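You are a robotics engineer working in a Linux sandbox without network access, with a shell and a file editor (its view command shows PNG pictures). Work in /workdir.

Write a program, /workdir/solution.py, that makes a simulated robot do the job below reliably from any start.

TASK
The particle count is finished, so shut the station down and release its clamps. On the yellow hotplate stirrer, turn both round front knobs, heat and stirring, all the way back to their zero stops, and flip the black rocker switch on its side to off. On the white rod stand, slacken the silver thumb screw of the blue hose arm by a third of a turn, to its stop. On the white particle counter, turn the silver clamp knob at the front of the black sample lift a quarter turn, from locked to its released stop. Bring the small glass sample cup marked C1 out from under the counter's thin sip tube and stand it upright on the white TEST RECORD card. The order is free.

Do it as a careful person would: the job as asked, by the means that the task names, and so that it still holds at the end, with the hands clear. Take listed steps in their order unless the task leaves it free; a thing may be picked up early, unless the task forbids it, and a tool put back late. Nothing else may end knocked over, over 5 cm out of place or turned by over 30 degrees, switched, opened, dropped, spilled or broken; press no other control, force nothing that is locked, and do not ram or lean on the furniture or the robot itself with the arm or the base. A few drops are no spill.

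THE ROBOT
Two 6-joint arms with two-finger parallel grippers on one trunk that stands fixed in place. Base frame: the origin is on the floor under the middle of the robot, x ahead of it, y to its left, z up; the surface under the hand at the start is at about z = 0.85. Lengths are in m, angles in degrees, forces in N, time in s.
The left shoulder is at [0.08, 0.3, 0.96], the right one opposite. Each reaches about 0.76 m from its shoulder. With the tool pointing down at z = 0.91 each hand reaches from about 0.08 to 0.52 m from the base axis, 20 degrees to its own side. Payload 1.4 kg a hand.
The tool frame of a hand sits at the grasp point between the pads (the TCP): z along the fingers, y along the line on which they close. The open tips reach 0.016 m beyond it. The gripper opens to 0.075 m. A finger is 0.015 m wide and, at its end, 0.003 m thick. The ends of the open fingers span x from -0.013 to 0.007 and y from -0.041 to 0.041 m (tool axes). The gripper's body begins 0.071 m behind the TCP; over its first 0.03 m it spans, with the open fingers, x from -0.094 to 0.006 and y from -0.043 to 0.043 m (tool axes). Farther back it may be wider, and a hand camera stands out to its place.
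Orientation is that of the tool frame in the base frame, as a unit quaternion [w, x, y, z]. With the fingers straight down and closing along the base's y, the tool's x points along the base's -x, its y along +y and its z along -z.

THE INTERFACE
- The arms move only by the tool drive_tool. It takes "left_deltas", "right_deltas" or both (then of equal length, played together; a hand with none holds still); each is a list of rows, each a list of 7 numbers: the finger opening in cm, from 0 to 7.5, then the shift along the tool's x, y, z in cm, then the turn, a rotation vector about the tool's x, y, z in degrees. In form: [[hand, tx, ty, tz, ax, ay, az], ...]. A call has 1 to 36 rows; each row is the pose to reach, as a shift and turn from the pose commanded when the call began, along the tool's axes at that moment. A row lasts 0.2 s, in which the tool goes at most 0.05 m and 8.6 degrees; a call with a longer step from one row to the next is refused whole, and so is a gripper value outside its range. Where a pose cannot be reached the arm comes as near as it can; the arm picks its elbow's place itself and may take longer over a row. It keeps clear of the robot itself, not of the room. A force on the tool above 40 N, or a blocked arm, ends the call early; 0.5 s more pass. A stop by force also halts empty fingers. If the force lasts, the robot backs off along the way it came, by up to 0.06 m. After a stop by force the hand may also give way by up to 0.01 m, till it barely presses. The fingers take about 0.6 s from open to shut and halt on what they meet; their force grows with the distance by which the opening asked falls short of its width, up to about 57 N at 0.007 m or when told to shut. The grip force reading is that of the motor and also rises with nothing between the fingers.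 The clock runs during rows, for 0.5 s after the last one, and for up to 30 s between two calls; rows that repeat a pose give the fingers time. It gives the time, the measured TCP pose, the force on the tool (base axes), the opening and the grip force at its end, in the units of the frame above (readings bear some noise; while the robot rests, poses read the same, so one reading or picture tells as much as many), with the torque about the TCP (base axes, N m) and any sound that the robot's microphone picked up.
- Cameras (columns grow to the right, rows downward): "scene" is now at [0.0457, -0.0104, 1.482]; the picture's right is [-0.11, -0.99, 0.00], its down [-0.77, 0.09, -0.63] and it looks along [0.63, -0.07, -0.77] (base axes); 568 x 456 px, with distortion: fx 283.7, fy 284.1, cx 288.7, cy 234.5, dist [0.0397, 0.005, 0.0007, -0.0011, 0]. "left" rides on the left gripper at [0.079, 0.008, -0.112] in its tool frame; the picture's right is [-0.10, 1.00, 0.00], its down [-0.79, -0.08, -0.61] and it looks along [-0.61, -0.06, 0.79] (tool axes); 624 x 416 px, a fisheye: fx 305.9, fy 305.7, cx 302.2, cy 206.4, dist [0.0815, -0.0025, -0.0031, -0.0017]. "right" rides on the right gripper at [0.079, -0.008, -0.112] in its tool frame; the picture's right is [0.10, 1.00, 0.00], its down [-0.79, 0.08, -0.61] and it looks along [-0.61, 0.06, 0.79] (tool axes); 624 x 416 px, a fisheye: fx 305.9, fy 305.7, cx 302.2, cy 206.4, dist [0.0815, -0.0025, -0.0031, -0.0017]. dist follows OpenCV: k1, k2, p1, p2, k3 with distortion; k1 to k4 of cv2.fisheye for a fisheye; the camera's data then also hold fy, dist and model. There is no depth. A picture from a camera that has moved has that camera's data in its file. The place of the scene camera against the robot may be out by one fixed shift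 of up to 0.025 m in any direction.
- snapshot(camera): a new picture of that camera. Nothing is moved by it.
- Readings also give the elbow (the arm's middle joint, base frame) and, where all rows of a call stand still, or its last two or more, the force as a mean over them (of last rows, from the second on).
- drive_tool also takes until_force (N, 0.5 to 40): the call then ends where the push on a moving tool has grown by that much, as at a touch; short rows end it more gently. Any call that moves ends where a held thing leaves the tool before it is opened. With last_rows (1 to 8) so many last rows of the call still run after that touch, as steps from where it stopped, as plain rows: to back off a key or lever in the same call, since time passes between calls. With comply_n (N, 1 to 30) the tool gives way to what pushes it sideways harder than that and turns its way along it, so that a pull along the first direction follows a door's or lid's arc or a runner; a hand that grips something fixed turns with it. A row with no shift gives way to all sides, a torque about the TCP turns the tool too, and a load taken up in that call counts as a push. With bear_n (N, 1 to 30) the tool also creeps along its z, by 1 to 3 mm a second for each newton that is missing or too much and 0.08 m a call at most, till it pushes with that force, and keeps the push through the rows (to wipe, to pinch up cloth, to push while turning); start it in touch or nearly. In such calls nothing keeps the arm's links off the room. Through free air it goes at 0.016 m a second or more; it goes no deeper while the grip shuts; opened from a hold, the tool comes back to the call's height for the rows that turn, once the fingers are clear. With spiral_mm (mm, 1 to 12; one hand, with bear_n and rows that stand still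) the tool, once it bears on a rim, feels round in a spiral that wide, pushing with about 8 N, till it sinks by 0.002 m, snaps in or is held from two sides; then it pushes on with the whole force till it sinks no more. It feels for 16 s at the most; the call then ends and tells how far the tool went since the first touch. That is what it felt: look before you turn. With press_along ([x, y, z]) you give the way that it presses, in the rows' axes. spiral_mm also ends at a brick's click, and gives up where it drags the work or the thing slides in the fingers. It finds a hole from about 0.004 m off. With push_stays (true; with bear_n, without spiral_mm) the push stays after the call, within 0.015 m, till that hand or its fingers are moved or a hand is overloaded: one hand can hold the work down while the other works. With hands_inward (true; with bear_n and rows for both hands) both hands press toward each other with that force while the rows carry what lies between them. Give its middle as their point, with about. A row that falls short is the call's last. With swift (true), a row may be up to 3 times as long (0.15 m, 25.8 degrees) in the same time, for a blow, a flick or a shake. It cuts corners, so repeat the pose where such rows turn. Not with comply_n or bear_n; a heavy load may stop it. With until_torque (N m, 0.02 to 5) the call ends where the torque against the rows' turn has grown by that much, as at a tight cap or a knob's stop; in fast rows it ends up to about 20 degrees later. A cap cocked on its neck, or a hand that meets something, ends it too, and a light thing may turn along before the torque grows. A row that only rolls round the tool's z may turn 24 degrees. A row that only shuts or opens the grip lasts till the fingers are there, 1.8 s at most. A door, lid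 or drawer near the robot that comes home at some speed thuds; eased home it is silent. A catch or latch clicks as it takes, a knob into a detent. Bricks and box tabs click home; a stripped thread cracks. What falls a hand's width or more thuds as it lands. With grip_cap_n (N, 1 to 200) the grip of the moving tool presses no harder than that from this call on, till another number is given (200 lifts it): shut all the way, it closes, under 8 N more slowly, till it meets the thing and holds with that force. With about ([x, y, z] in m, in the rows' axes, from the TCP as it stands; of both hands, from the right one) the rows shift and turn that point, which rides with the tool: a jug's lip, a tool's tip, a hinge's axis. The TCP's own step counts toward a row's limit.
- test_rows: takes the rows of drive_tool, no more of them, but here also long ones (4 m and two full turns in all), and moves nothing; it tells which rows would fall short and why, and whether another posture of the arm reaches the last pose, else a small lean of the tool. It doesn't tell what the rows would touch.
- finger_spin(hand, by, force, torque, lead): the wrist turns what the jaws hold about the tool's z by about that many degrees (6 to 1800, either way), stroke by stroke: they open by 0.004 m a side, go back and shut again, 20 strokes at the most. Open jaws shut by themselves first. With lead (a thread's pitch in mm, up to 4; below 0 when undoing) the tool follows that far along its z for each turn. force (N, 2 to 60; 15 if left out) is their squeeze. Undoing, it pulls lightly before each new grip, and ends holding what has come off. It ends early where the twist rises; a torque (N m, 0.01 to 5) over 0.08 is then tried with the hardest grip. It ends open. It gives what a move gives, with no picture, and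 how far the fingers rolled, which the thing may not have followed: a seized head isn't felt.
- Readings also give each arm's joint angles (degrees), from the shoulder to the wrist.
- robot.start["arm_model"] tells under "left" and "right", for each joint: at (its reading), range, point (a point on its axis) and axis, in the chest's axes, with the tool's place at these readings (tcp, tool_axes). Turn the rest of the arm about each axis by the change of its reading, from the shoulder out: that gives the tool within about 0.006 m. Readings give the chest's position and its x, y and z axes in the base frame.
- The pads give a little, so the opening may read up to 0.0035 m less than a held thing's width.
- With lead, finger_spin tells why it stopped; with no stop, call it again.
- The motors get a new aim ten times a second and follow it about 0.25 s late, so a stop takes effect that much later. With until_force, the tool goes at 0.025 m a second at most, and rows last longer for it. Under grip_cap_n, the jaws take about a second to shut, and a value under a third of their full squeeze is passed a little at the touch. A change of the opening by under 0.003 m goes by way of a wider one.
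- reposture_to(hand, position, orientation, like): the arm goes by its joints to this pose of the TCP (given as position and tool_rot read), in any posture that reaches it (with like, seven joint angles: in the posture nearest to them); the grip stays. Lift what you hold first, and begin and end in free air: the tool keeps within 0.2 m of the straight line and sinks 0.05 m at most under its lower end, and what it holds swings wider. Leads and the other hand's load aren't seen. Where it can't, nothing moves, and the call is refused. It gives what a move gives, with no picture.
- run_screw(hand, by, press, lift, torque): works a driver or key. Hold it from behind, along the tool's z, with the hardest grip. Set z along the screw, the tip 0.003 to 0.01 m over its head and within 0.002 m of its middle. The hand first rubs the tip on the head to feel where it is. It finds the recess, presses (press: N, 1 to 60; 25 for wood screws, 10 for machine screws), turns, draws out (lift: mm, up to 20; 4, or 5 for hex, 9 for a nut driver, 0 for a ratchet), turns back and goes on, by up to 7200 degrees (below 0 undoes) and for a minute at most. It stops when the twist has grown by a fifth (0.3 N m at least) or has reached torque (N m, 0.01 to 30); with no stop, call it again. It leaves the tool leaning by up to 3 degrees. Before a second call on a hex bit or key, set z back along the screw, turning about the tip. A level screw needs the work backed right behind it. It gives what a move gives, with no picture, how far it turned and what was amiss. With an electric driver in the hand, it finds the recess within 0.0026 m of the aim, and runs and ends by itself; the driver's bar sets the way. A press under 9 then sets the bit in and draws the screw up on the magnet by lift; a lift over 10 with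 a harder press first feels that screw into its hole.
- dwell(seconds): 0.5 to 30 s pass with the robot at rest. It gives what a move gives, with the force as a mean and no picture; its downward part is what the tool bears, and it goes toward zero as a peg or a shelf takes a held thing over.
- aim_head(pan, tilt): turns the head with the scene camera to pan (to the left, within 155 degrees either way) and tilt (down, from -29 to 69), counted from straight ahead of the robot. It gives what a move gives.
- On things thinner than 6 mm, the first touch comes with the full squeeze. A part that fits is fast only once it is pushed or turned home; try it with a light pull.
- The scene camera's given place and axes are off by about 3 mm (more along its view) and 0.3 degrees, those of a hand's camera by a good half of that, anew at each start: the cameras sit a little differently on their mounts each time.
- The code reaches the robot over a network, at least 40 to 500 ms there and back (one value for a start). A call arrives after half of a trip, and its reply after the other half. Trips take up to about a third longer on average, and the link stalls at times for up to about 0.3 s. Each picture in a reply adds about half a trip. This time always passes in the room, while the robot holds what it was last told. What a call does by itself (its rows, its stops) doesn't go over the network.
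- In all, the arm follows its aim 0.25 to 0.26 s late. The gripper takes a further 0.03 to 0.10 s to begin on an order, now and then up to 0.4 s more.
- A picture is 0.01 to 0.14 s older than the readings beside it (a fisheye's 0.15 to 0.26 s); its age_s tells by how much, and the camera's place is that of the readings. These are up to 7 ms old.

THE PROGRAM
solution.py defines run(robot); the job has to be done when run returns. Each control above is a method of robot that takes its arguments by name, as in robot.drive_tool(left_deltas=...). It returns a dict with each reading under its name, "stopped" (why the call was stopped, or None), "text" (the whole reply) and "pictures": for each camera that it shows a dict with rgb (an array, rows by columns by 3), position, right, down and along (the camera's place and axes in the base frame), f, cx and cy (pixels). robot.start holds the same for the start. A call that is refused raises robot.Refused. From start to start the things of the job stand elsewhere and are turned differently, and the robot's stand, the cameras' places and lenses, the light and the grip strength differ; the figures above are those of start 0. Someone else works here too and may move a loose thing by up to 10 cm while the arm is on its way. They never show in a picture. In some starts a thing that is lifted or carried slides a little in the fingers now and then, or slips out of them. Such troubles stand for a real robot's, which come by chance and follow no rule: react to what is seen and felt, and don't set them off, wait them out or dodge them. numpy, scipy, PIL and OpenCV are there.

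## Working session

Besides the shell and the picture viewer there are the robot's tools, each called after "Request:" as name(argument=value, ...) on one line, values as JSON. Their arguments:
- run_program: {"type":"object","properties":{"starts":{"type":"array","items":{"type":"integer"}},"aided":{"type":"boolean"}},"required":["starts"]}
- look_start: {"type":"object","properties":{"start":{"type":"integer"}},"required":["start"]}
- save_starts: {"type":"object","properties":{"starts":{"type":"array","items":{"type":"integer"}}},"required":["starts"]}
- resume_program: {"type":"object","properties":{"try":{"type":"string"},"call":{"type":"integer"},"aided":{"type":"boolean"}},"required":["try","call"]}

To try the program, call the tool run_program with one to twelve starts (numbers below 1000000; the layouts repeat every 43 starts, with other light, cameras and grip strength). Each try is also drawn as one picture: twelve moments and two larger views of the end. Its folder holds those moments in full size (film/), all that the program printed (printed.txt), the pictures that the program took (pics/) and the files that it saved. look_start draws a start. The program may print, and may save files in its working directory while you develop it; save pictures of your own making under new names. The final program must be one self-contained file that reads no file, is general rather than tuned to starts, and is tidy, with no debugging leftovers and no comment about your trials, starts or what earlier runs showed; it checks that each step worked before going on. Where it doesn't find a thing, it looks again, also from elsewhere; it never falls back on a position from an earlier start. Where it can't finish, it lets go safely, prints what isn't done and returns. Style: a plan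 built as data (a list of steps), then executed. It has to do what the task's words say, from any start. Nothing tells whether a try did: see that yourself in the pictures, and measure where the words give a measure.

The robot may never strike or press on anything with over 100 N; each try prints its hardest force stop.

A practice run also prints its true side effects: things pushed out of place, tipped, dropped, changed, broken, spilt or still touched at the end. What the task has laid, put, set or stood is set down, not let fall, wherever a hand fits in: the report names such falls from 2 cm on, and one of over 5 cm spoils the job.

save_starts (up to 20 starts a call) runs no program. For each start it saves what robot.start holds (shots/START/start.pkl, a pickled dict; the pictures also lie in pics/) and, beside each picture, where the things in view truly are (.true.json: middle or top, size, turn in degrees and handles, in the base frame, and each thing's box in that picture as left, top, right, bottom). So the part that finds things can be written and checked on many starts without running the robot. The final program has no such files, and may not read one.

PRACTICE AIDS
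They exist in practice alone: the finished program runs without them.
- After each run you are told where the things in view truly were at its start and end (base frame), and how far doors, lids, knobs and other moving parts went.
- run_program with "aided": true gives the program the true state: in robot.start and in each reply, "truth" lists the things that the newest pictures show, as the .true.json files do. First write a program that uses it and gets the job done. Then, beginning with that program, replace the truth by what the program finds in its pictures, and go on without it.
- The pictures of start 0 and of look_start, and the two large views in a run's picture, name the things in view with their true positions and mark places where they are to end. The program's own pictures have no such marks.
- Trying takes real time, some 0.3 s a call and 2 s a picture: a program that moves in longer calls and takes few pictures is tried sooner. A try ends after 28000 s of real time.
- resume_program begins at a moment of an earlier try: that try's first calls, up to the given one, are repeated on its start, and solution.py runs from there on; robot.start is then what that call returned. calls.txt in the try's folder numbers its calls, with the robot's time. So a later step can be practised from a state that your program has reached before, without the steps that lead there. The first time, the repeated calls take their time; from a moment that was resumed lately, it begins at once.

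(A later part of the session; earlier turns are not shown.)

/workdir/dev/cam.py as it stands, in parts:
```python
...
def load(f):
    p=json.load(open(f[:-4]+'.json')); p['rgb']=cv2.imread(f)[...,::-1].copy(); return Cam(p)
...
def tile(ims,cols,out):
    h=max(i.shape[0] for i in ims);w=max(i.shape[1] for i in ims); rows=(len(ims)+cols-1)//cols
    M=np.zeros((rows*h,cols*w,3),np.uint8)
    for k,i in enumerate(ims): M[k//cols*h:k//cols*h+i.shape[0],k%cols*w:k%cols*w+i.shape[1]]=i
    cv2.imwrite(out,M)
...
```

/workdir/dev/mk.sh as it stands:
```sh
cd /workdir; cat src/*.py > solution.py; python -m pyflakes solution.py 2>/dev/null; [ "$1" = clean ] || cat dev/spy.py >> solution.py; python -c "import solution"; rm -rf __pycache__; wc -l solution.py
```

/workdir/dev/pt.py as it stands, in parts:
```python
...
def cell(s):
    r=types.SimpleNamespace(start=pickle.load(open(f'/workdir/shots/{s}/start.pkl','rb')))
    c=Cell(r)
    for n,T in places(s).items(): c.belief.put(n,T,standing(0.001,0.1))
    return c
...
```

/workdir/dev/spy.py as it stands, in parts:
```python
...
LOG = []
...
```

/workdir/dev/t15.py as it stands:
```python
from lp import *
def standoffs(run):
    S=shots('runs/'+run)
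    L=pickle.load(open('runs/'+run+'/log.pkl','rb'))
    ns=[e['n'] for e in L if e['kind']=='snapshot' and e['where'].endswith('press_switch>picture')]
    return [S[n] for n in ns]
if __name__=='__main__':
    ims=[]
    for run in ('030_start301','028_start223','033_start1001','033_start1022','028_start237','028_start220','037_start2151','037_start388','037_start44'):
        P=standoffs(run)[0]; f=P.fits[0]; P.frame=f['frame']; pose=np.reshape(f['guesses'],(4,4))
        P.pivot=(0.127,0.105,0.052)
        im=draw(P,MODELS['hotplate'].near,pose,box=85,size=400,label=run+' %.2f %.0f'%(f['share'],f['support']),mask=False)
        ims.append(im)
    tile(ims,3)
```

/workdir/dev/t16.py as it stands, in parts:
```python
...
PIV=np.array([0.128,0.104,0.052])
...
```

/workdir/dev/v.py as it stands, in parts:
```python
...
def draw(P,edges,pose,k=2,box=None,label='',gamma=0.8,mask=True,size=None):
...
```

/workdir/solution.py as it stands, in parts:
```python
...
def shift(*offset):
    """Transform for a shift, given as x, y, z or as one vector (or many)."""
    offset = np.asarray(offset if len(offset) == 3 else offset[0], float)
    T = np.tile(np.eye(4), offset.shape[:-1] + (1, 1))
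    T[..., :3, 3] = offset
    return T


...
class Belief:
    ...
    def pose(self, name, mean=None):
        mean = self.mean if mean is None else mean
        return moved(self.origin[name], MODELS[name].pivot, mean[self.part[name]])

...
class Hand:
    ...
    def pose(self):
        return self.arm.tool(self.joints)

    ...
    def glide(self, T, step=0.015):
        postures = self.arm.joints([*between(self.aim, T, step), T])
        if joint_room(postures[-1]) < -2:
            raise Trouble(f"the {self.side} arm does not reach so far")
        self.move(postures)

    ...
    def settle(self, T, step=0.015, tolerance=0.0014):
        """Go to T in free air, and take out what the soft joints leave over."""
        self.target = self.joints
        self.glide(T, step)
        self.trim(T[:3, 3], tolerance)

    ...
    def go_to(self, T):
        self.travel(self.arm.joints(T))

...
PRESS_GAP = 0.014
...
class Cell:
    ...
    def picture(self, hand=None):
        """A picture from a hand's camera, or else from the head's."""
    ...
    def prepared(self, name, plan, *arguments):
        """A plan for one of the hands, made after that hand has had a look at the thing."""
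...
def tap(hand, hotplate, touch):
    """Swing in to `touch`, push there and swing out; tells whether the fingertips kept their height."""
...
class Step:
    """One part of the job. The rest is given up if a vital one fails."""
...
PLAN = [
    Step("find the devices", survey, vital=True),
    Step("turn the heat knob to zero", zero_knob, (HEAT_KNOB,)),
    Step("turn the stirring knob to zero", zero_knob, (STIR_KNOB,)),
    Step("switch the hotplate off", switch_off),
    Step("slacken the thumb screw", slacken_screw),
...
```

View /workdir/view/a.png

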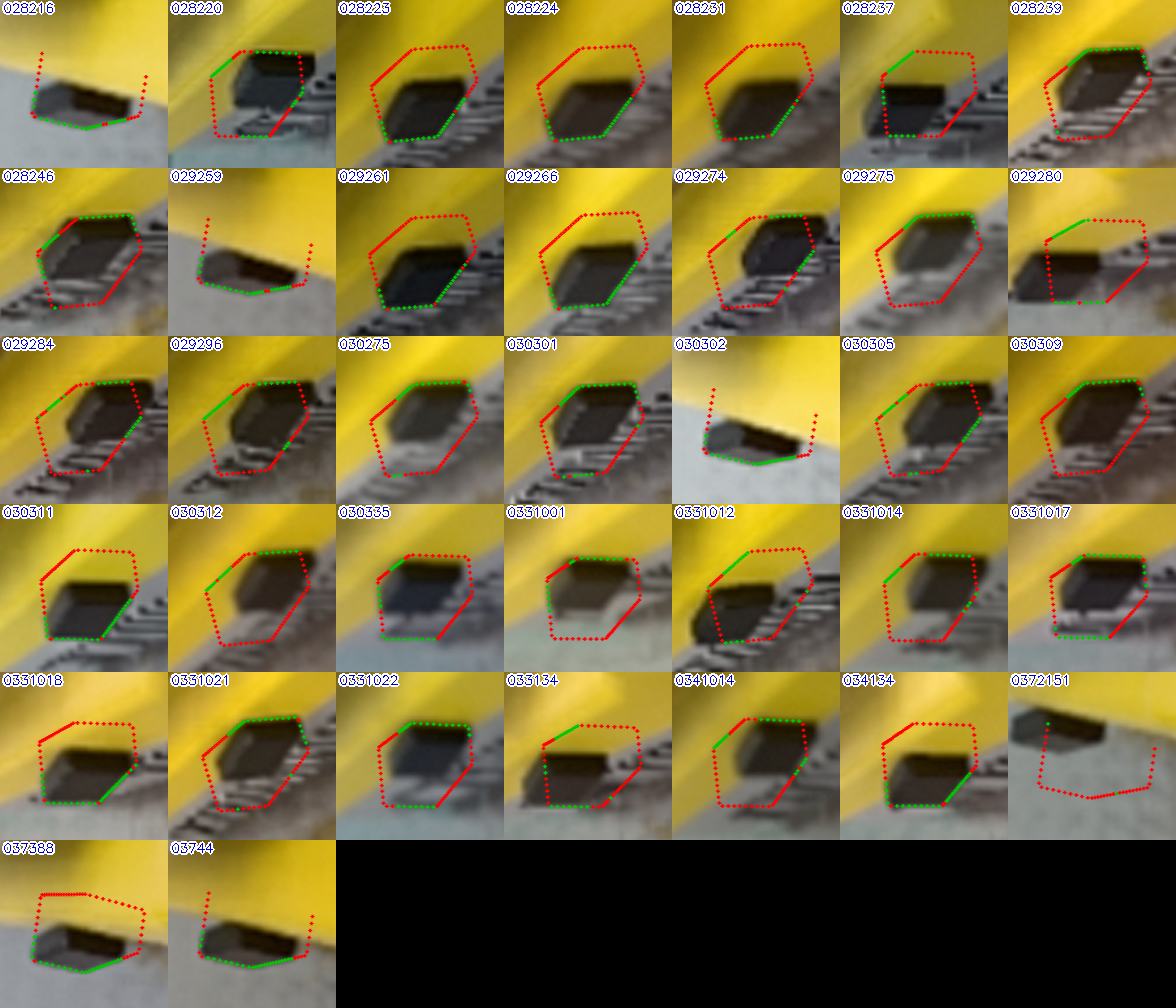

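```bash
cd /workdir && cat > dev/t17.py <<'E'
from t16 import *
L=pickle.load(open('runs/030_start301/log.pkl','rb'))
for e in L:
    ts=[t for t in (e.get('out') or {}).get('truth') or [] if 'switch' in t['name']]
    if ts: print(ts[0]); break
ims=[]
for run in ('030_start301','029_start261','034_start134','028_start220','030_start302','037_start388'):
    P=standoffs(run)[0]; f=P.fits[0]; P.frame=f['frame']; pose=np.reshape(f['guesses'],(4,4)); P.pivot=tuple(PIV)
    ims.append(draw(P,None,pose,box=28,size=392,label=run,mask=False,gamma=0.5))
tile(ims,3)
E
python dev/t17.py
```

```text
{'name': 'stirrer power switch', 'centre': [0.675, 0.261, 0.902], 'handles': [[0.674, 0.264, 0.902]], 'moves': 'turns', 'axis': [0.0, 0.0, 1.0], 'pivot': [0.675, 0.259, 0.902], 'now': 13.0, 'shut_open': [-13.0, 13.0]}
```

View /workdir/view/a.png

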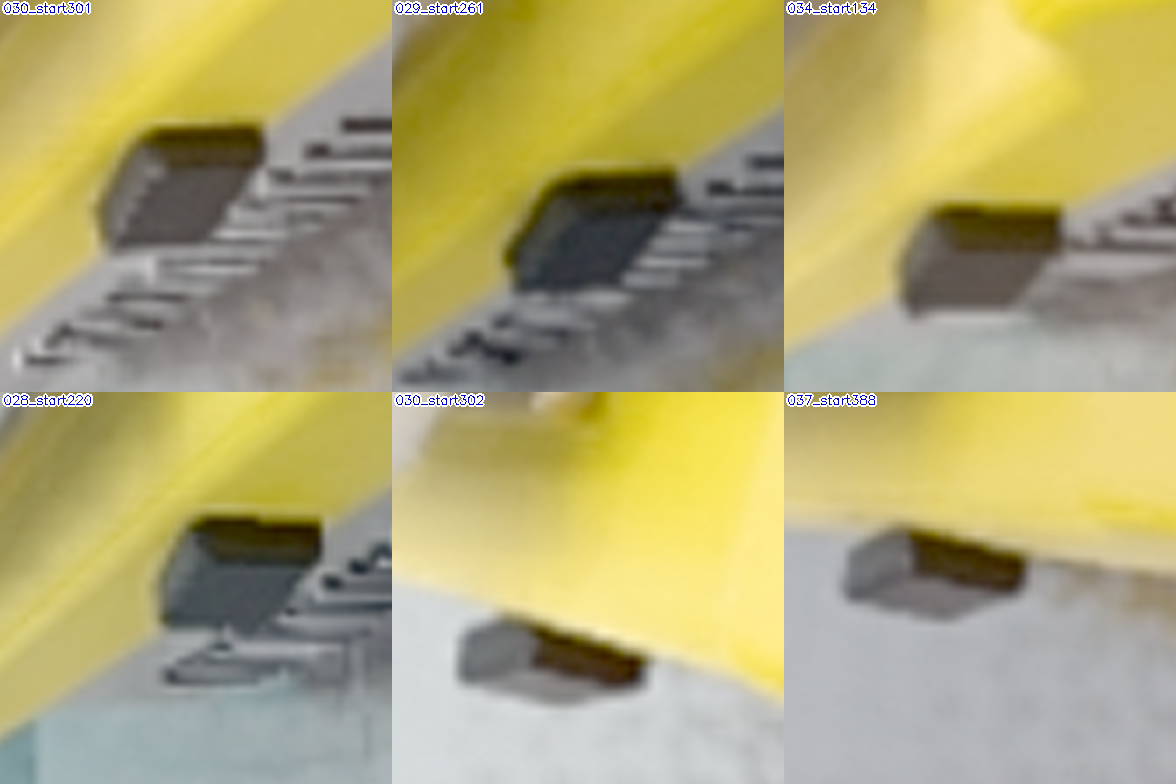

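```bash
cd /workdir && cat > dev/x8.py <<'E'


SWITCH_STANDOFF = np.array([-0.055, 0.055, 0.025])
def switch_trial(cell):
    press = cell.prepared("hotplate", plan_press)
    hand = press.hand
    def place(offset):
        return cell.pose("hotplate") @ shift(offset) @ press.touch
    hand.grip = 0.0
    hand.go_to(place(SWITCH_STANDOFF))
    for along in (-0.014, -0.011, -0.008, -0.005, -0.002, 0.001, 0.004, 0.007, 0.010, None):
        P = cell.picture(hand)
        LOG.append(dict(kind='fit', n=SPY.n, name='look', ok=False, frame=P.frame, pose=cell.pose('hotplate'), along=along, touch=press.touch))
        if along is None: break
        try:
            hand.settle(place(0.4 * SWITCH_STANDOFF + PRESS_GAP * Y), tolerance=0.004)
            print('ALONG', along)
            tap(hand, cell.pose("hotplate"), place(along * X))
        except Trouble: pass
        hand.target = hand.joints
        hand.glide(place(SWITCH_STANDOFF))
PLAN[:] = [PLAN[0], Step('trial', switch_trial)]
TRIES = 1
E
sh dev/mk.sh && cat dev/x8.py >> solution.py && python -c "import solution"; rm -rf __pycache__
```

```text
1921 solution.py
```

Request:
run_program(starts=[44,2151,388,2191,1022,237,275,266], aided=true)

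```text
start 44: the program ran to its end; ended at 55 s after 41 calls; force stops 0; side effects: none; picture: runs/039_start44/film.png
truly, at the start (base frame, m): heat knob middle [0.558, -0.499, 0.901], turned to 120.0 degrees (shut 0.0, open 270.0); stirring knob middle [0.501, -0.561, 0.901], turned to 135.0 degrees (shut 0.0, open 270.0); arm thumb screw middle [0.493, -0.717, 1.152], turned to 0.0 degrees (shut 0.0, open 120.0); lift clamp knob middle [0.141, -0.91, 0.902], turned to 0.0 degrees (shut 0.0, open 90.0); sample cup middle [0.209, -0.864, 0.892], turned -146.0 degrees; test record card middle [0.216, -0.66, 0.851], turned -62.0 degrees; sample lift middle [0.199, -0.909, 0.884], slid to -0.0 (shut 0.0, open 0.035); tube stand middle [0.535, -0.815, 1.21], turned -135.0 degrees; control key middle [0.015, -0.993, 0.873], slid to -0.0 (shut 0.0, open 0.003); shift key middle [0.024, -1.012, 0.874], slid to -0.0 (shut 0.0, open 0.003); caps lock key middle [0.042, -1.02, 0.876], slid to -0.0 (shut 0.0, open 0.003); tab key middle [0.059, -1.03, 0.878], slid to -0.0 (shut 0.0, open 0.003); function key middle [0.002, -1.01, 0.873], slid to -0.0 (shut 0.0, open 0.003); grave key middle [0.076, -1.038, 0.88], slid to -0.0 (shut 0.0, open 0.003); system key middle [-0.01, -1.025, 0.873], slid to -0.0 (shut 0.0, open 0.003); letter a key middle [0.026, -1.041, 0.876], slid to -0.0 (shut 0.0, open 0.003)
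truly, at the end (base frame, m): heat knob middle [0.558, -0.499, 0.901], turned to 120.0 degrees (shut 0.0, open 270.0); stirring knob middle [0.501, -0.561, 0.901], turned to 135.0 degrees (shut 0.0, open 270.0); stirrer power switch middle [0.697, -0.54, 0.902], turned to 13.0 degrees (shut -13.0, open 13.0); arm thumb screw middle [0.493, -0.717, 1.152], turned to 0.0 degrees (shut 0.0, open 120.0); lift clamp knob middle [0.141, -0.91, 0.902], turned to 0.0 degrees (shut 0.0, open 90.0); sample cup middle [0.209, -0.864, 0.892], turned -146.0 degrees; test record card middle [0.216, -0.66, 0.851], turned -62.0 degrees; hotplate stirrer middle [0.64, -0.631, 0.9], turned -132.0 degrees; big beaker middle [0.666, -0.643, 1.03], turned -83.0 degrees; carboy cap middle [0.583, -0.428, 0.657], turned -135.0 degrees; carboy cap middle [0.75, -0.622, 0.657], turned -51.0 degrees; carboy cap middle [0.834, -0.297, 0.657], turned -132.0 degrees; blue hose arm middle [0.538, -0.715, 1.165], turned to 0.0 degrees (shut 0.0, open 110.0); tube stand middle [0.535, -0.815, 1.21], turned -135.0 degrees; hotplate stirrer cord middle [0.724, -0.881, 0.859]
truly, parts that move: heat knob turns from 0 (shut) to 270 (open) degrees: 120 at the start, 120 to 120 on the way, 120 at the end; stirring knob turns from 0 (shut) to 270 (open) degrees: 135 at the start, 135 to 135 on the way, 135 at the end; arm thumb screw turns from 0 (shut) to 120 (open) degrees: 0 at the start, 0 to 0 on the way, 0 at the end; lift clamp knob turns from 0 (shut) to 90 (open) degrees: 0 at the start, 0 to 0 on the way, 0 at the end; sample lift slides from 0 (shut) to 35 (open) mm: -0 at the start, -0 to -0 on the way, -0 at the end; control key slides from 0 (shut) to 3 (open) mm: -0 at the start, -0 to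 -0 on the way, -0 at the end; shift key slides from 0 (shut) to 3 (open) mm: -0 at the start, -0 to -0 on the way, -0 at the end; caps lock key slides from 0 (shut) to 3 (open) mm: -0 at the start, -0 to -0 on the way, -0 at the end

start 2151: the program ran to its end; ended at 182 s after 136 calls; force stops 0; side effects: none; picture: runs/039_start2151/film.png
truly, at the start (base frame, m): heat knob middle [0.558, -0.499, 0.901], turned to 120.0 degrees (shut 0.0, open 270.0); stirring knob middle [0.501, -0.561, 0.901], turned to 135.0 degrees (shut 0.0, open 270.0); stirrer power switch middle [0.697, -0.54, 0.902], turned to 13.0 degrees (shut -13.0, open 13.0); arm thumb screw middle [0.493, -0.717, 1.152], turned to 0.0 degrees (shut 0.0, open 120.0); lift clamp knob middle [0.141, -0.91, 0.902], turned to 0.0 degrees (shut 0.0, open 90.0); sample cup middle [0.209, -0.864, 0.892], turned -146.0 degrees; test record card middle [0.216, -0.66, 0.851], turned -62.0 degrees; sample lift middle [0.199, -0.909, 0.884], slid to -0.0 (shut 0.0, open 0.035); tube stand middle [0.535, -0.815, 1.21], turned -135.0 degrees; control key middle [0.015, -0.993, 0.873], slid to -0.0 (shut 0.0, open 0.003); shift key middle [0.024, -1.012, 0.874], slid to -0.0 (shut 0.0, open 0.003); caps lock key middle [0.042, -1.02, 0.876], slid to -0.0 (shut 0.0, open 0.003); tab key middle [0.059, -1.03, 0.878], slid to -0.0 (shut 0.0, open 0.003); function key middle [0.002, -1.01, 0.873], slid to -0.0 (shut 0.0, open 0.003); grave key middle [0.076, -1.038, 0.88], slid to -0.0 (shut 0.0, open 0.003); one key middle [0.065, -1.053, 0.88], slid to -0.0 (shut 0.0, open 0.003)
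truly, at the end (base frame, m): heat knob middle [0.558, -0.499, 0.901], turned to 120.0 degrees (shut 0.0, open 270.0); stirring knob middle [0.501, -0.561, 0.901], turned to 135.0 degrees (shut 0.0, open 270.0); stirrer power switch middle [0.698, -0.541, 0.902], turned to -12.9 degrees (shut -13.0, open 13.0); arm thumb screw middle [0.493, -0.717, 1.152], turned to 0.0 degrees (shut 0.0, open 120.0); lift clamp knob middle [0.141, -0.91, 0.902], turned to 0.0 degrees (shut 0.0, open 90.0); sample cup middle [0.209, -0.864, 0.892], turned -146.0 degrees; test record card middle [0.216, -0.66, 0.851], turned -62.0 degrees; big beaker middle [0.666, -0.643, 1.03], turned -83.0 degrees; hotplate stirrer middle [0.64, -0.632, 0.9], turned -133.0 degrees; carboy cap middle [0.583, -0.428, 0.657], turned -135.0 degrees; carboy cap middle [0.75, -0.622, 0.657], turned -51.0 degrees; carboy cap middle [0.834, -0.297, 0.657], turned -132.0 degrees; blue hose arm middle [0.538, -0.715, 1.165], turned to 0.0 degrees (shut 0.0, open 110.0); tube stand middle [0.535, -0.815, 1.21], turned -135.0 degrees; hotplate stirrer cord middle [0.724, -0.881, 0.859]
truly, parts that move: heat knob turns from 0 (shut) to 270 (open) degrees: 120 at the start, 120 to 120 on the way, 120 at the end; stirring knob turns from 0 (shut) to 270 (open) degrees: 135 at the start, 135 to 135 on the way, 135 at the end; stirrer power switch turns from -13 (shut) to 13 (open) degrees: 13 at the start, -12.9 to 13 on the way, -12.9 at the end; arm thumb screw turns from 0 (shut) to 120 (open) degrees: 0 at the start, 0 to 0 on the way, 0 at the end; lift clamp knob turns from 0 (shut) to 90 (open) degrees: 0 at the start, 0 to 0 on the way, 0 at the end; sample lift slides from 0 (shut) to 35 (open) mm: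 -0 at the start, -0 to -0 on the way, -0 at the end; control key slides from 0 (shut) to 3 (open) mm: -0 at the start, -0 to -0 on the way, -0 at the end; shift key slides from 0 (shut) to 3 (open) mm: -0 at the start, -0 to -0 on the way, -0 at the end

start 388: the program ran to its end; ended at 47 s after 41 calls; force stops 0; side effects: none; picture: runs/039_start388/film.png
truly, at the start (base frame, m): heat knob middle [0.558, -0.499, 0.901], turned to 120.0 degrees (shut 0.0, open 270.0); stirring knob middle [0.501, -0.561, 0.901], turned to 135.0 degrees (shut 0.0, open 270.0); arm thumb screw middle [0.493, -0.717, 1.152], turned to 0.0 degrees (shut 0.0, open 120.0); lift clamp knob middle [0.141, -0.91, 0.902], turned to 0.0 degrees (shut 0.0, open 90.0); sample cup middle [0.209, -0.864, 0.892], turned -146.0 degrees; test record card middle [0.216, -0.66, 0.851], turned -62.0 degrees; sample lift middle [0.199, -0.909, 0.884], slid to -0.0 (shut 0.0, open 0.035); tube stand middle [0.535, -0.815, 1.21], turned -135.0 degrees; shift key middle [0.024, -1.012, 0.874], slid to -0.0 (shut 0.0, open 0.003); caps lock key middle [0.042, -1.02, 0.876], slid to -0.0 (shut 0.0, open 0.003); tote lid middle [0.332, -0.863, 0.539], turned -135.0 degrees
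truly, at the end (base frame, m): heat knob middle [0.558, -0.499, 0.901], turned to 120.0 degrees (shut 0.0, open 270.0); stirring knob middle [0.501, -0.561, 0.901], turned to 135.0 degrees (shut 0.0, open 270.0); stirrer power switch middle [0.697, -0.54, 0.902], turned to 13.0 degrees (shut -13.0, open 13.0); arm thumb screw middle [0.493, -0.717, 1.152], turned to 0.0 degrees (shut 0.0, open 120.0); lift clamp knob middle [0.141, -0.91, 0.902], turned to 0.0 degrees (shut 0.0, open 90.0); sample cup middle [0.209, -0.864, 0.892], turned -146.0 degrees; test record card middle [0.216, -0.66, 0.851], turned -62.0 degrees; hotplate stirrer middle [0.64, -0.631, 0.9], turned -132.0 degrees; big beaker middle [0.666, -0.643, 1.03], turned -83.0 degrees; carboy cap middle [0.583, -0.428, 0.657], turned -135.0 degrees; carboy cap middle [0.75, -0.622, 0.657], turned -51.0 degrees; carboy cap middle [0.834, -0.297, 0.657], turned -132.0 degrees; blue hose arm middle [0.538, -0.715, 1.165], turned to 0.0 degrees (shut 0.0, open 110.0); tube stand middle [0.535, -0.815, 1.21], turned -135.0 degrees; hotplate stirrer cord middle [0.724, -0.881, 0.859]
truly, parts that move: heat knob turns from 0 (shut) to 270 (open) degrees: 120 at the start, 120 to 120 on the way, 120 at the end; stirring knob turns from 0 (shut) to 270 (open) degrees: 135 at the start, 135 to 135 on the way, 135 at the end; arm thumb screw turns from 0 (shut) to 120 (open) degrees: 0 at the start, 0 to 0 on the way, 0 at the end; lift clamp knob turns from 0 (shut) to 90 (open) degrees: 0 at the start, 0 to 0 on the way, 0 at the end; sample lift slides from 0 (shut) to 35 (open) mm: -0 at the start, -0 to -0 on the way, -0 at the end; shift key slides from 0 (shut) to 3 (open) mm: -0 at the start, -0 to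 -0 on the way, -0 at the end; caps lock key slides from 0 (shut) to 3 (open) mm: -0 at the start, -0 to -0 on the way, -0 at the end; blue hose arm turns from 0 (shut) to 110 (open) degrees: 0 at the start, 0 to 0 on the way, 0 at the end

start 2191: the program ran to its end; ended at 187 s after 109 calls; force stops 0; side effects: none; picture: runs/039_start2191/film.png
truly, at the start (base frame, m): heat knob middle [0.598, 0.191, 0.901], turned to 120.0 degrees (shut 0.0, open 270.0); stirring knob middle [0.601, 0.107, 0.901], turned to 135.0 degrees (shut 0.0, open 270.0); arm thumb screw middle [0.705, -0.008, 1.152], turned to 0.0 degrees (shut 0.0, open 120.0); lift clamp knob middle [0.593, -0.394, 0.902], turned to 0.0 degrees (shut 0.0, open 90.0); sample cup middle [0.619, -0.282, 0.892], turned 95.0 degrees; test record card middle [0.53, -0.148, 0.851], turned 26.0 degrees; sample lift middle [0.634, -0.352, 0.884], slid to -0.0 (shut 0.0, open 0.035); control key middle [0.563, -0.542, 0.873], slid to -0.0 (shut 0.0, open 0.003); shift key middle [0.583, -0.549, 0.874], slid to -0.0 (shut 0.0, open 0.003); function key middle [0.566, -0.563, 0.873], slid to -0.0 (shut 0.0, open 0.003); caps lock key middle [0.601, -0.541, 0.876], slid to -0.0 (shut 0.0, open 0.003); tab key middle [0.62, -0.537, 0.878], slid to -0.0 (shut 0.0, open 0.003); system key middle [0.568, -0.582, 0.873], slid to -0.0 (shut 0.0, open 0.003); grave key middle [0.638, -0.53, 0.88], slid to -0.0 (shut 0.0, open 0.003); letter z key middle [0.587, -0.579, 0.874], slid to -0.0 (shut 0.0, open 0.003); letter a key middle [0.604, -0.567, 0.876], slid to -0.0 (shut 0.0, open 0.003)
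truly, at the end (base frame, m): heat knob middle [0.598, 0.191, 0.901], turned to 120.0 degrees (shut 0.0, open 270.0); stirring knob middle [0.601, 0.107, 0.901], turned to 135.0 degrees (shut 0.0, open 270.0); stirrer power switch middle [0.726, 0.261, 0.902], turned to -13.0 degrees (shut -13.0, open 13.0); arm thumb screw middle [0.705, -0.008, 1.152], turned to 0.0 degrees (shut 0.0, open 120.0); lift clamp knob middle [0.593, -0.394, 0.902], turned to 0.0 degrees (shut 0.0, open 90.0); sample cup middle [0.619, -0.282, 0.892], turned 95.0 degrees; test record card middle [0.53, -0.148, 0.851], turned 26.0 degrees; hotplate stirrer middle [0.749, 0.156, 0.9], turned -87.0 degrees; big beaker middle [0.776, 0.166, 1.03], turned -38.0 degrees; blue hose arm middle [0.736, 0.025, 1.165], turned to 0.0 degrees (shut 0.0, open 110.0); control key middle [0.563, -0.542, 0.873], slid to -0.0 (shut 0.0, open 0.003); tube stand middle [0.805, -0.048, 1.21], turned -90.0 degrees; function key middle [0.566, -0.563, 0.873], slid to -0.0 (shut 0.0, open 0.003); shift key middle [0.583, -0.549, 0.874], slid to -0.0 (shut 0.0, open 0.003); system key middle [0.568, -0.582, 0.873], slid to -0.0 (shut 0.0, open 0.003); caps lock key middle [0.601, -0.541, 0.876], slid to -0.0 (shut 0.0, open 0.003)
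truly, parts that move: heat knob turns from 0 (shut) to 270 (open) degrees: 120 at the start, 120 to 120 on the way, 120 at the end; stirring knob turns from 0 (shut) to 270 (open) degrees: 135 at the start, 135 to 135 on the way, 135 at the end; arm thumb screw turns from 0 (shut) to 120 (open) degrees: 0 at the start, 0 to 0 on the way, 0 at the end; lift clamp knob turns from 0 (shut) to 90 (open) degrees: 0 at the start, 0 to 0 on the way, 0 at the end; sample lift slides from 0 (shut) to 35 (open) mm: -0 at the start, -0 to -0 on the way, -0 at the end; control key slides from 0 (shut) to 3 (open) mm: -0 at the start, -0 to -0 on the way, -0 at the end; shift key slides from 0 (shut) to 3 (open) mm: -0 at the start, -0 to -0 on the way, -0 at the end; function key slides from 0 (shut) to 3 (open) mm: -0 at the start, -0 to -0 on the way, -0 at the end

start 1022: the program ran to its end; ended at 180 s after 108 calls; force stops 0; side effects: none; picture: runs/039_start1022/film.png
truly, at the start (base frame, m): heat knob middle [0.648, 0.141, 0.901], turned to 120.0 degrees (shut 0.0, open 270.0); stirring knob middle [0.651, 0.057, 0.901], turned to 135.0 degrees (shut 0.0, open 270.0); arm thumb screw middle [0.755, -0.058, 1.152], turned to 0.0 degrees (shut 0.0, open 120.0); lift clamp knob middle [0.643, -0.444, 0.902], turned to 0.0 degrees (shut 0.0, open 90.0); sample cup middle [0.669, -0.374, 0.892], turned -71.0 degrees; test record card middle [0.582, -0.103, 0.851], turned -179.0 degrees; sample lift middle [0.684, -0.402, 0.884], slid to -0.0 (shut 0.0, open 0.035); control key middle [0.613, -0.592, 0.873], slid to -0.0 (shut 0.0, open 0.003); shift key middle [0.633, -0.599, 0.874], slid to -0.0 (shut 0.0, open 0.003); function key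 middle [0.616, -0.613, 0.873], slid to -0.0 (shut 0.0, open 0.003); caps lock key middle [0.651, -0.591, 0.876], slid to -0.0 (shut 0.0, open 0.003); tab key middle [0.67, -0.587, 0.878], slid to -0.0 (shut 0.0, open 0.003); system key middle [0.618, -0.632, 0.873], slid to -0.0 (shut 0.0, open 0.003); grave key middle [0.688, -0.58, 0.88], slid to -0.0 (shut 0.0, open 0.003); letter z key middle [0.637, -0.629, 0.874], slid to -0.0 (shut 0.0, open 0.003); letter a key middle [0.654, -0.617, 0.876], slid to -0.0 (shut 0.0, open 0.003)
truly, at the end (base frame, m): heat knob middle [0.648, 0.141, 0.901], turned to 120.0 degrees (shut 0.0, open 270.0); stirring knob middle [0.651, 0.057, 0.901], turned to 135.0 degrees (shut 0.0, open 270.0); stirrer power switch middle [0.776, 0.211, 0.902], turned to -13.0 degrees (shut -13.0, open 13.0); arm thumb screw middle [0.755, -0.058, 1.152], turned to 0.0 degrees (shut 0.0, open 120.0); lift clamp knob middle [0.643, -0.444, 0.902], turned to 0.0 degrees (shut 0.0, open 90.0); sample cup middle [0.669, -0.374, 0.892], turned -71.0 degrees; test record card middle [0.582, -0.103, 0.851], turned -179.0 degrees; hotplate stirrer middle [0.799, 0.106, 0.9], turned -87.0 degrees; big beaker middle [0.826, 0.116, 1.03], turned -38.0 degrees; blue hose arm middle [0.786, -0.025, 1.165], turned to 0.0 degrees (shut 0.0, open 110.0); tube stand middle [0.855, -0.098, 1.21], turned -90.0 degrees; hotplate stirrer cord middle [1.035, -0.011, 0.859]
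truly, parts that move: heat knob turns from 0 (shut) to 270 (open) degrees: 120 at the start, 120 to 120 on the way, 120 at the end; stirring knob turns from 0 (shut) to 270 (open) degrees: 135 at the start, 135 to 135 on the way, 135 at the end; arm thumb screw turns from 0 (shut) to 120 (open) degrees: 0 at the start, 0 to 0 on the way, 0 at the end; lift clamp knob turns from 0 (shut) to 90 (open) degrees: 0 at the start, 0 to 0 on the way, 0 at the end; sample lift slides from 0 (shut) to 35 (open) mm: -0 at the start, -0 to -0 on the way, -0 at the end; control key slides from 0 (shut) to 3 (open) mm: -0 at the start, -0 to -0 on the way, -0 at the end; shift key slides from 0 (shut) to 3 (open) mm: -0 at the start, -0 to -0 on the way, -0 at the end; function key slides from 0 (shut) to 3 (open) mm: -0 at the start, -0 to -0 on the way, -0 at the end

start 237: the program ran to its end; ended at 169 s after 111 calls; force stops 0; side effects: none; picture: runs/039_start237/film.png
truly, at the start (base frame, m): heat knob middle [0.648, 0.141, 0.901], turned to 120.0 degrees (shut 0.0, open 270.0); stirring knob middle [0.651, 0.057, 0.901], turned to 135.0 degrees (shut 0.0, open 270.0); arm thumb screw middle [0.755, -0.058, 1.152], turned to 0.0 degrees (shut 0.0, open 120.0); lift clamp knob middle [0.643, -0.444, 0.902], turned to 0.0 degrees (shut 0.0, open 90.0); sample cup middle [0.668, -0.383, 0.892], turned 65.0 degrees; test record card middle [0.534, -0.269, 0.851], turned -143.0 degrees; sample lift middle [0.684, -0.402, 0.884], slid to -0.0 (shut 0.0, open 0.035); control key middle [0.613, -0.592, 0.873], slid to -0.0 (shut 0.0, open 0.003); shift key middle [0.633, -0.599, 0.874], slid to -0.0 (shut 0.0, open 0.003); function key middle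 [0.616, -0.613, 0.873], slid to -0.0 (shut 0.0, open 0.003); caps lock key middle [0.651, -0.591, 0.876], slid to -0.0 (shut 0.0, open 0.003); tab key middle [0.67, -0.587, 0.878], slid to -0.0 (shut 0.0, open 0.003); system key middle [0.618, -0.632, 0.873], slid to -0.0 (shut 0.0, open 0.003); grave key middle [0.688, -0.58, 0.88], slid to -0.0 (shut 0.0, open 0.003); letter z key middle [0.637, -0.629, 0.874], slid to -0.0 (shut 0.0, open 0.003); letter a key middle [0.654, -0.617, 0.876], slid to -0.0 (shut 0.0, open 0.003)
truly, at the end (base frame, m): heat knob middle [0.648, 0.141, 0.901], turned to 120.0 degrees (shut 0.0, open 270.0); stirring knob middle [0.651, 0.057, 0.901], turned to 135.0 degrees (shut 0.0, open 270.0); stirrer power switch middle [0.776, 0.211, 0.902], turned to -13.0 degrees (shut -13.0, open 13.0); arm thumb screw middle [0.755, -0.058, 1.152], turned to 0.0 degrees (shut 0.0, open 120.0); lift clamp knob middle [0.643, -0.444, 0.902], turned to 0.0 degrees (shut 0.0, open 90.0); sample cup middle [0.668, -0.383, 0.892], turned 65.0 degrees; test record card middle [0.534, -0.269, 0.851], turned -143.0 degrees; hotplate stirrer middle [0.799, 0.106, 0.9], turned -87.0 degrees; big beaker middle [0.826, 0.116, 1.03], turned -38.0 degrees; blue hose arm middle [0.786, -0.025, 1.165], turned to 0.0 degrees (shut 0.0, open 110.0); tube stand middle [0.855, -0.098, 1.21], turned -90.0 degrees; hotplate stirrer cord middle [1.035, -0.011, 0.859]
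truly, parts that move: heat knob turns from 0 (shut) to 270 (open) degrees: 120 at the start, 120 to 120 on the way, 120 at the end; stirring knob turns from 0 (shut) to 270 (open) degrees: 135 at the start, 135 to 135 on the way, 135 at the end; arm thumb screw turns from 0 (shut) to 120 (open) degrees: 0 at the start, 0 to 0 on the way, 0 at the end; lift clamp knob turns from 0 (shut) to 90 (open) degrees: 0 at the start, 0 to 0 on the way, 0 at the end; sample lift slides from 0 (shut) to 35 (open) mm: -0 at the start, -0 to -0 on the way, -0 at the end; control key slides from 0 (shut) to 3 (open) mm: -0 at the start, -0 to -0 on the way, -0 at the end; shift key slides from 0 (shut) to 3 (open) mm: -0 at the start, -0 to -0 on the way, -0 at the end; function key slides from 0 (shut) to 3 (open) mm: -0 at the start, -0 to -0 on the way, -0 at the end

start 275: the program ran to its end; ended at 189 s after 115 calls; force stops 0; side effects: none; picture: runs/039_start275/film.png
truly, at the start (base frame, m): heat knob middle [0.548, 0.141, 0.901], turned to 120.0 degrees (shut 0.0, open 270.0); stirring knob middle [0.551, 0.057, 0.901], turned to 135.0 degrees (shut 0.0, open 270.0); arm thumb screw middle [0.655, -0.058, 1.152], turned to 0.0 degrees (shut 0.0, open 120.0); lift clamp knob middle [0.543, -0.444, 0.902], turned to 0.0 degrees (shut 0.0, open 90.0); sample cup middle [0.589, -0.341, 0.892], turned -48.0 degrees; test record card middle [0.409, -0.07, 0.851], turned 45.0 degrees; sample lift middle [0.584, -0.402, 0.884], slid to -0.0 (shut 0.0, open 0.035); control key middle [0.513, -0.592, 0.873], slid to -0.0 (shut 0.0, open 0.003); shift key middle [0.533, -0.599, 0.874], slid to -0.0 (shut 0.0, open 0.003); caps lock key middle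 [0.551, -0.591, 0.876], slid to -0.0 (shut 0.0, open 0.003); function key middle [0.516, -0.613, 0.873], slid to -0.0 (shut 0.0, open 0.003); tab key middle [0.57, -0.587, 0.878], slid to -0.0 (shut 0.0, open 0.003); grave key middle [0.588, -0.58, 0.88], slid to -0.0 (shut 0.0, open 0.003); escape key middle [0.605, -0.577, 0.882], slid to -0.0 (shut 0.0, open 0.003); system key middle [0.518, -0.632, 0.873], slid to -0.0 (shut 0.0, open 0.003); letter a key middle [0.554, -0.617, 0.876], slid to -0.0 (shut 0.0, open 0.003)
truly, at the end (base frame, m): heat knob middle [0.548, 0.141, 0.901], turned to 120.0 degrees (shut 0.0, open 270.0); stirring knob middle [0.551, 0.057, 0.901], turned to 135.0 degrees (shut 0.0, open 270.0); stirrer power switch middle [0.676, 0.211, 0.902], turned to -13.0 degrees (shut -13.0, open 13.0); arm thumb screw middle [0.655, -0.058, 1.152], turned to 0.0 degrees (shut 0.0, open 120.0); lift clamp knob middle [0.543, -0.444, 0.902], turned to 0.0 degrees (shut 0.0, open 90.0); sample cup middle [0.589, -0.341, 0.892], turned -48.0 degrees; test record card middle [0.409, -0.07, 0.851], turned 45.0 degrees; hotplate stirrer middle [0.699, 0.106, 0.9], turned -87.0 degrees; big beaker middle [0.726, 0.116, 1.03], turned -38.0 degrees; sample lift middle [0.584, -0.402, 0.884], slid to -0.0 (shut 0.0, open 0.035); control key middle [0.513, -0.592, 0.873], slid to -0.0 (shut 0.0, open 0.003); blue hose arm middle [0.686, -0.025, 1.165], turned to 0.0 degrees (shut 0.0, open 110.0); function key middle [0.516, -0.613, 0.873], slid to -0.0 (shut 0.0, open 0.003); tube stand middle [0.755, -0.098, 1.21], turned -90.0 degrees; shift key middle [0.533, -0.599, 0.874], slid to -0.0 (shut 0.0, open 0.003); caps lock key middle [0.551, -0.591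, 0.876], slid to -0.0 (shut 0.0, open 0.003)
truly, parts that move: heat knob turns from 0 (shut) to 270 (open) degrees: 120 at the start, 120 to 120 on the way, 120 at the end; stirring knob turns from 0 (shut) to 270 (open) degrees: 135 at the start, 135 to 135 on the way, 135 at the end; arm thumb screw turns from 0 (shut) to 120 (open) degrees: 0 at the start, 0 to 0 on the way, 0 at the end; lift clamp knob turns from 0 (shut) to 90 (open) degrees: 0 at the start, 0 to 0 on the way, 0 at the end; sample lift slides from 0 (shut) to 35 (open) mm: -0 at the start, -0 to -0 on the way, -0 at the end; control key slides from 0 (shut) to 3 (open) mm: -0 at the start, -0 to -0 on the way, -0 at the end; shift key slides from 0 (shut) to 3 (open) mm: -0 at the start, -0 to -0 on the way, -0 at the end; caps lock key slides from 0 (shut) to 3 (open) mm: -0 at the start, -0 to -0 on the way, -0 at the end

start 266: the program ran to its end; ended at 170 s after 108 calls; force stops 0; side effects: none; picture: runs/039_start266/film.png
truly, at the start (base frame, m): heat knob middle [0.548, -0.159, 0.901], turned to 120.0 degrees (shut 0.0, open 270.0); stirring knob middle [0.551, -0.243, 0.901], turned to 135.0 degrees (shut 0.0, open 270.0); stirrer power switch middle [0.675, -0.089, 0.902], turned to 13.0 degrees (shut -13.0, open 13.0); arm thumb screw middle [0.655, -0.358, 1.152], turned to 0.0 degrees (shut 0.0, open 120.0); sample cup middle [0.59, -0.62, 0.892], turned 81.0 degrees; test record card middle [0.392, -0.496, 0.851], turned -87.0 degrees; hotplate stirrer middle [0.699, -0.194, 0.9], turned -87.0 degrees; tube stand middle [0.755, -0.398, 1.21], turned -90.0 degrees; big beaker middle [0.726, -0.184, 1.03], turned -38.0 degrees; blue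 hose arm middle [0.686, -0.325, 1.165], turned to 0.0 degrees (shut 0.0, open 110.0); sample lift middle [0.584, -0.702, 0.884], slid to -0.0 (shut 0.0, open 0.035)
truly, at the end (base frame, m): heat knob middle [0.548, -0.159, 0.901], turned to 120.0 degrees (shut 0.0, open 270.0); stirring knob middle [0.551, -0.243, 0.901], turned to 135.0 degrees (shut 0.0, open 270.0); stirrer power switch middle [0.676, -0.089, 0.902], turned to -13.0 degrees (shut -13.0, open 13.0); arm thumb screw middle [0.655, -0.358, 1.152], turned to 0.0 degrees (shut 0.0, open 120.0); lift clamp knob middle [0.543, -0.744, 0.902], turned to 0.0 degrees (shut 0.0, open 90.0); sample cup middle [0.59, -0.62, 0.892], turned 81.0 degrees; test record card middle [0.392, -0.496, 0.851], turned -87.0 degrees; hotplate stirrer middle [0.699, -0.194, 0.9], turned -87.0 degrees; big beaker middle [0.726, -0.184, 1.03], turned -38.0 degrees; carboy cap middle [0.515, -0.09, 0.657], turned -90.0 degrees; blue hose arm middle [0.686, -0.325, 1.165], turned to 0.0 degrees (shut 0.0, open 110.0); tube stand middle [0.755, -0.398, 1.21], turned -90.0 degrees; hotplate stirrer cord middle [0.935, -0.311, 0.859]
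truly, parts that move: heat knob turns from 0 (shut) to 270 (open) degrees: 120 at the start, 120 to 120 on the way, 120 at the end; stirring knob turns from 0 (shut) to 270 (open) degrees: 135 at the start, 135 to 135 on the way, 135 at the end; stirrer power switch turns from -13 (shut) to 13 (open) degrees: 13 at the start, -13 to 13 on the way, -13 at the end; arm thumb screw turns from 0 (shut) to 120 (open) degrees: 0 at the start, 0 to 0 on the way, 0 at the end; blue hose arm turns from 0 (shut) to 110 (open) degrees: 0 at the start, 0 to 0 on the way, 0 at the end; sample lift slides from 0 (shut) to 35 (open) mm: -0 at the start, -0 to -0 on the way, -0 at the end; lift clamp knob turns from 0 (shut) to 90 (open) degrees: 0 at the start, 0 to 0 on the way, 0 at the end
```

```bash
cd /workdir && for r in runs/039_*; do printf "%s: " ${r#runs/}; grep -E "RES (tap|plan_press)|TROUBLE|ALONG" $r/printed.txt | awk '{ if ($1=="ALONG") printf "| %d:", $2*1000; else if ($2=="TROUBLE") printf "TR(%s %s %s %s %s) ", $6,$7,$8,$9,$NF; else if ($3=="plan_press") printf "[%s %s %s %s] ", $4,$5,$6,$7; else printf "%s ", substr($4,1,1) substr($4,index($4,"(")) }' | cut -c1-420; echo; done; grep -v "^ *$" runs/039_start44/printed.txt | sed -n '8,30p' | cut -c1-190
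```

```text
039_start1022: [left [ 0.85 -0.49] [left [ 0.87 -0.45] | -14:T(13.0) | -11:T(13.0) | -8:T(13.0) | -5:T(11.5) | -2:T(-13.0) | 1:T(-13.0) | 4:T(-13.0) | 7:T(-13.0) | 10:T(-13.0) 

039_start2151: [right [ 0.93 -0.29] [right [ 0.94 -0.21] | -14:T(13.0) | -11:F(13.0) | -8:F(12.9) | -5:T(12.6) | -2:T(-9.2) | 1:F(-8.2) | 4:F(-8.2) | 7:F(-12.9) | 10:TR(does not reach so switch_trial>tap>settle>glide) 

039_start2191: [left [ 0.74 -0.52] [left [ 0.74 -0.52] | -14:T(13.0) | -11:F(13.0) | -8:T(13.0) | -5:F(13.0) | -2:T(12.9) | 1:T(1.9) | 4:T(-9.1) | 7:T(-13.0) | 10:T(-13.0) 

039_start237: [left [ 0.87 -0.45] [left [ 0.88 -0.41] | -14:T(13.0) | -11:T(12.9) | -8:T(-9.7) | -5:T(-13.0) | -2:T(-13.0) | 1:T(-13.0) | 4:T(-13.0) | 7:F(-13.0) | 10:T(-13.0) 

039_start266: [left [ 0.74 -0.52] [left [ 0.74 -0.52] | -14:T(12.7) | -11:T(10.1) | -8:T(-0.9) | -5:F(-13.0) | -2:T(-13.0) | 1:T(-13.0) | 4:T(-13.0) | 7:T(-13.0) | 10:T(-13.0) 

039_start275: [left [ 0.74 -0.52] [left [ 0.74 -0.52] | -14:T(13.0) | -11:T(7.4) | -8:F(4.9) | -5:T(-13.0) | -2:T(-13.0) | 1:T(-13.0) | 4:T(-13.0) | 7:T(-13.0) | 10:T(-13.0) 

039_start388: [right [ 0.92 -0.33] [right [ 0.94 -0.25] TR(does not reach so switch_trial>settle>glide) TR(does not reach so switch_trial>settle>glide) TR(does not reach so switch_trial>settle>glide) TR(does not reach so switch_trial>settle>glide) TR(does not reach so switch_trial>settle>glide) TR(does not reach so switch_trial>settle>glide) TR(does not reach so switch_trial>settle>glide) TR(does not reach so switch_trial>settle>g

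039_start44: [right [ 0.93 -0.29] [right [ 0.95 -0.21] TR(does not reach so switch_trial>settle>glide) TR(does not reach so switch_trial>settle>glide) TR(does not reach so switch_trial>settle>glide) TR(does not reach so switch_trial>settle>glide) TR(does not reach so switch_trial>settle>glide) TR(does not reach so switch_trial>settle>glide) TR(does not reach so switch_trial>settle>glide) TR(does not reach so switch_trial>settle>g

  6   FIT scene stand BAD 0.25  31 m2 10.5 step [49.9  9.2  4.7  0.   0.1 -0.6] n 17 1.0s
  6   FIT scene stand ok 0.60 113 m2 0.5 step [ 8.9 -3.9  1.8 -0.1  0.1 -0.2] n 17 0.4s
  6   FIT scene stand ok 0.62 117 m2 0.2 step [ 1.7 -3.9 -0.5  0.1  0.2  2.1] n 1 0.2s
  6   FIT scene counter ok 0.51 132 m2 0.6 step [ 0.2 -9.3 -1.7  0.1  0.1  0.3] n 17 0.3s
  6   FIT scene counter ok 0.52 136 m2 0.4 step [-0.1 -3.6 -3.   0.1 -0.1  1.8] n 1 0.2s
  6   RES plan_press right [ 0.93 -0.29 -0.22] 0.0s
  7   19.9 r itch_trial>prepared>inspect>go_to>travel lag [-1.7  1.  -2. ] rot [0.1 0.5 0.1] el 44 op 75.1 F [-2.2, 0.1, -0.8] z 1.0033
  9   FIT right hotplate ok 0.56 109 m2 2.0 step [ 5.6  8.1 -6.5  1.2  2.3  0.3] n 1 1.0s
  9   RES plan_press right [ 0.95 -0.21 -0.22] 0.0s
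 10   29.9 r switch_trial>go_to>travel                lag [-0.6 -3.1  3.2] rot [0.3 0.5 0.3] el 35 op 0.2 F [-3.3, 0.3, 1.2] z 0.9339
 12   TROUBLE the right arm does not reach so far @ switch_trial>settle>glide
 13   32.4 r switch_trial>glide                       lag [0.5 0.6 1.1] rot [ 0.2 -0.   0.1] el 36 op 0.2 F [1.5, -0.1, -0.7] z 0.9318
 15   TROUBLE the right arm does not reach so far @ switch_trial>settle>glide
 16   34.8 r switch_trial>glide                       lag [ 0.1  0.8 -2.2] rot [-0.4 -0.2 -0.7] el 36 op 0.2 F [5.4, -0.5, -1.1] z 0.9284
 18   TROUBLE the right arm does not reach so far @ switch_trial>settle>glide
 19   37.3 r switch_trial>glide                       lag [2.6 0.9 3.9] rot [ 0.4 -0.2  0.7] el 34 op 0.2 F [4.7, 0.4, -1.3] z 0.9346
 21   TROUBLE the right arm does not reach so far @ switch_trial>settle>glide
 22   39.9 r switch_trial>glide                       lag [-0.2  0.3 -0.2] rot [0.2 0.1 0.1] el 37 op 0.2 F [10.0, 0.3, -1.9] z 0.9305
 24   TROUBLE the right arm does not reach so far @ switch_trial>settle>glide
 25   42.4 r switch_trial>glide                       lag [-2.3 -1.6 -4.9] rot [-0.3  0.3 -0.6] el 38 op 0.2 F [-4.0, 0.0, 1.6] z 0.9258
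 27   TROUBLE the right arm does not reach so far @ switch_trial>settle>glide
 28   44.9 r switch_trial>glide                       lag [ 1.1  0.9 -3.3] rot [-0.1  0.  -0.4] el 35 op 0.2 F [1.5, 0.0, 0.2] z 0.9273
 30   TROUBLE the right arm does not reach so far @ switch_trial>settle>glide
```

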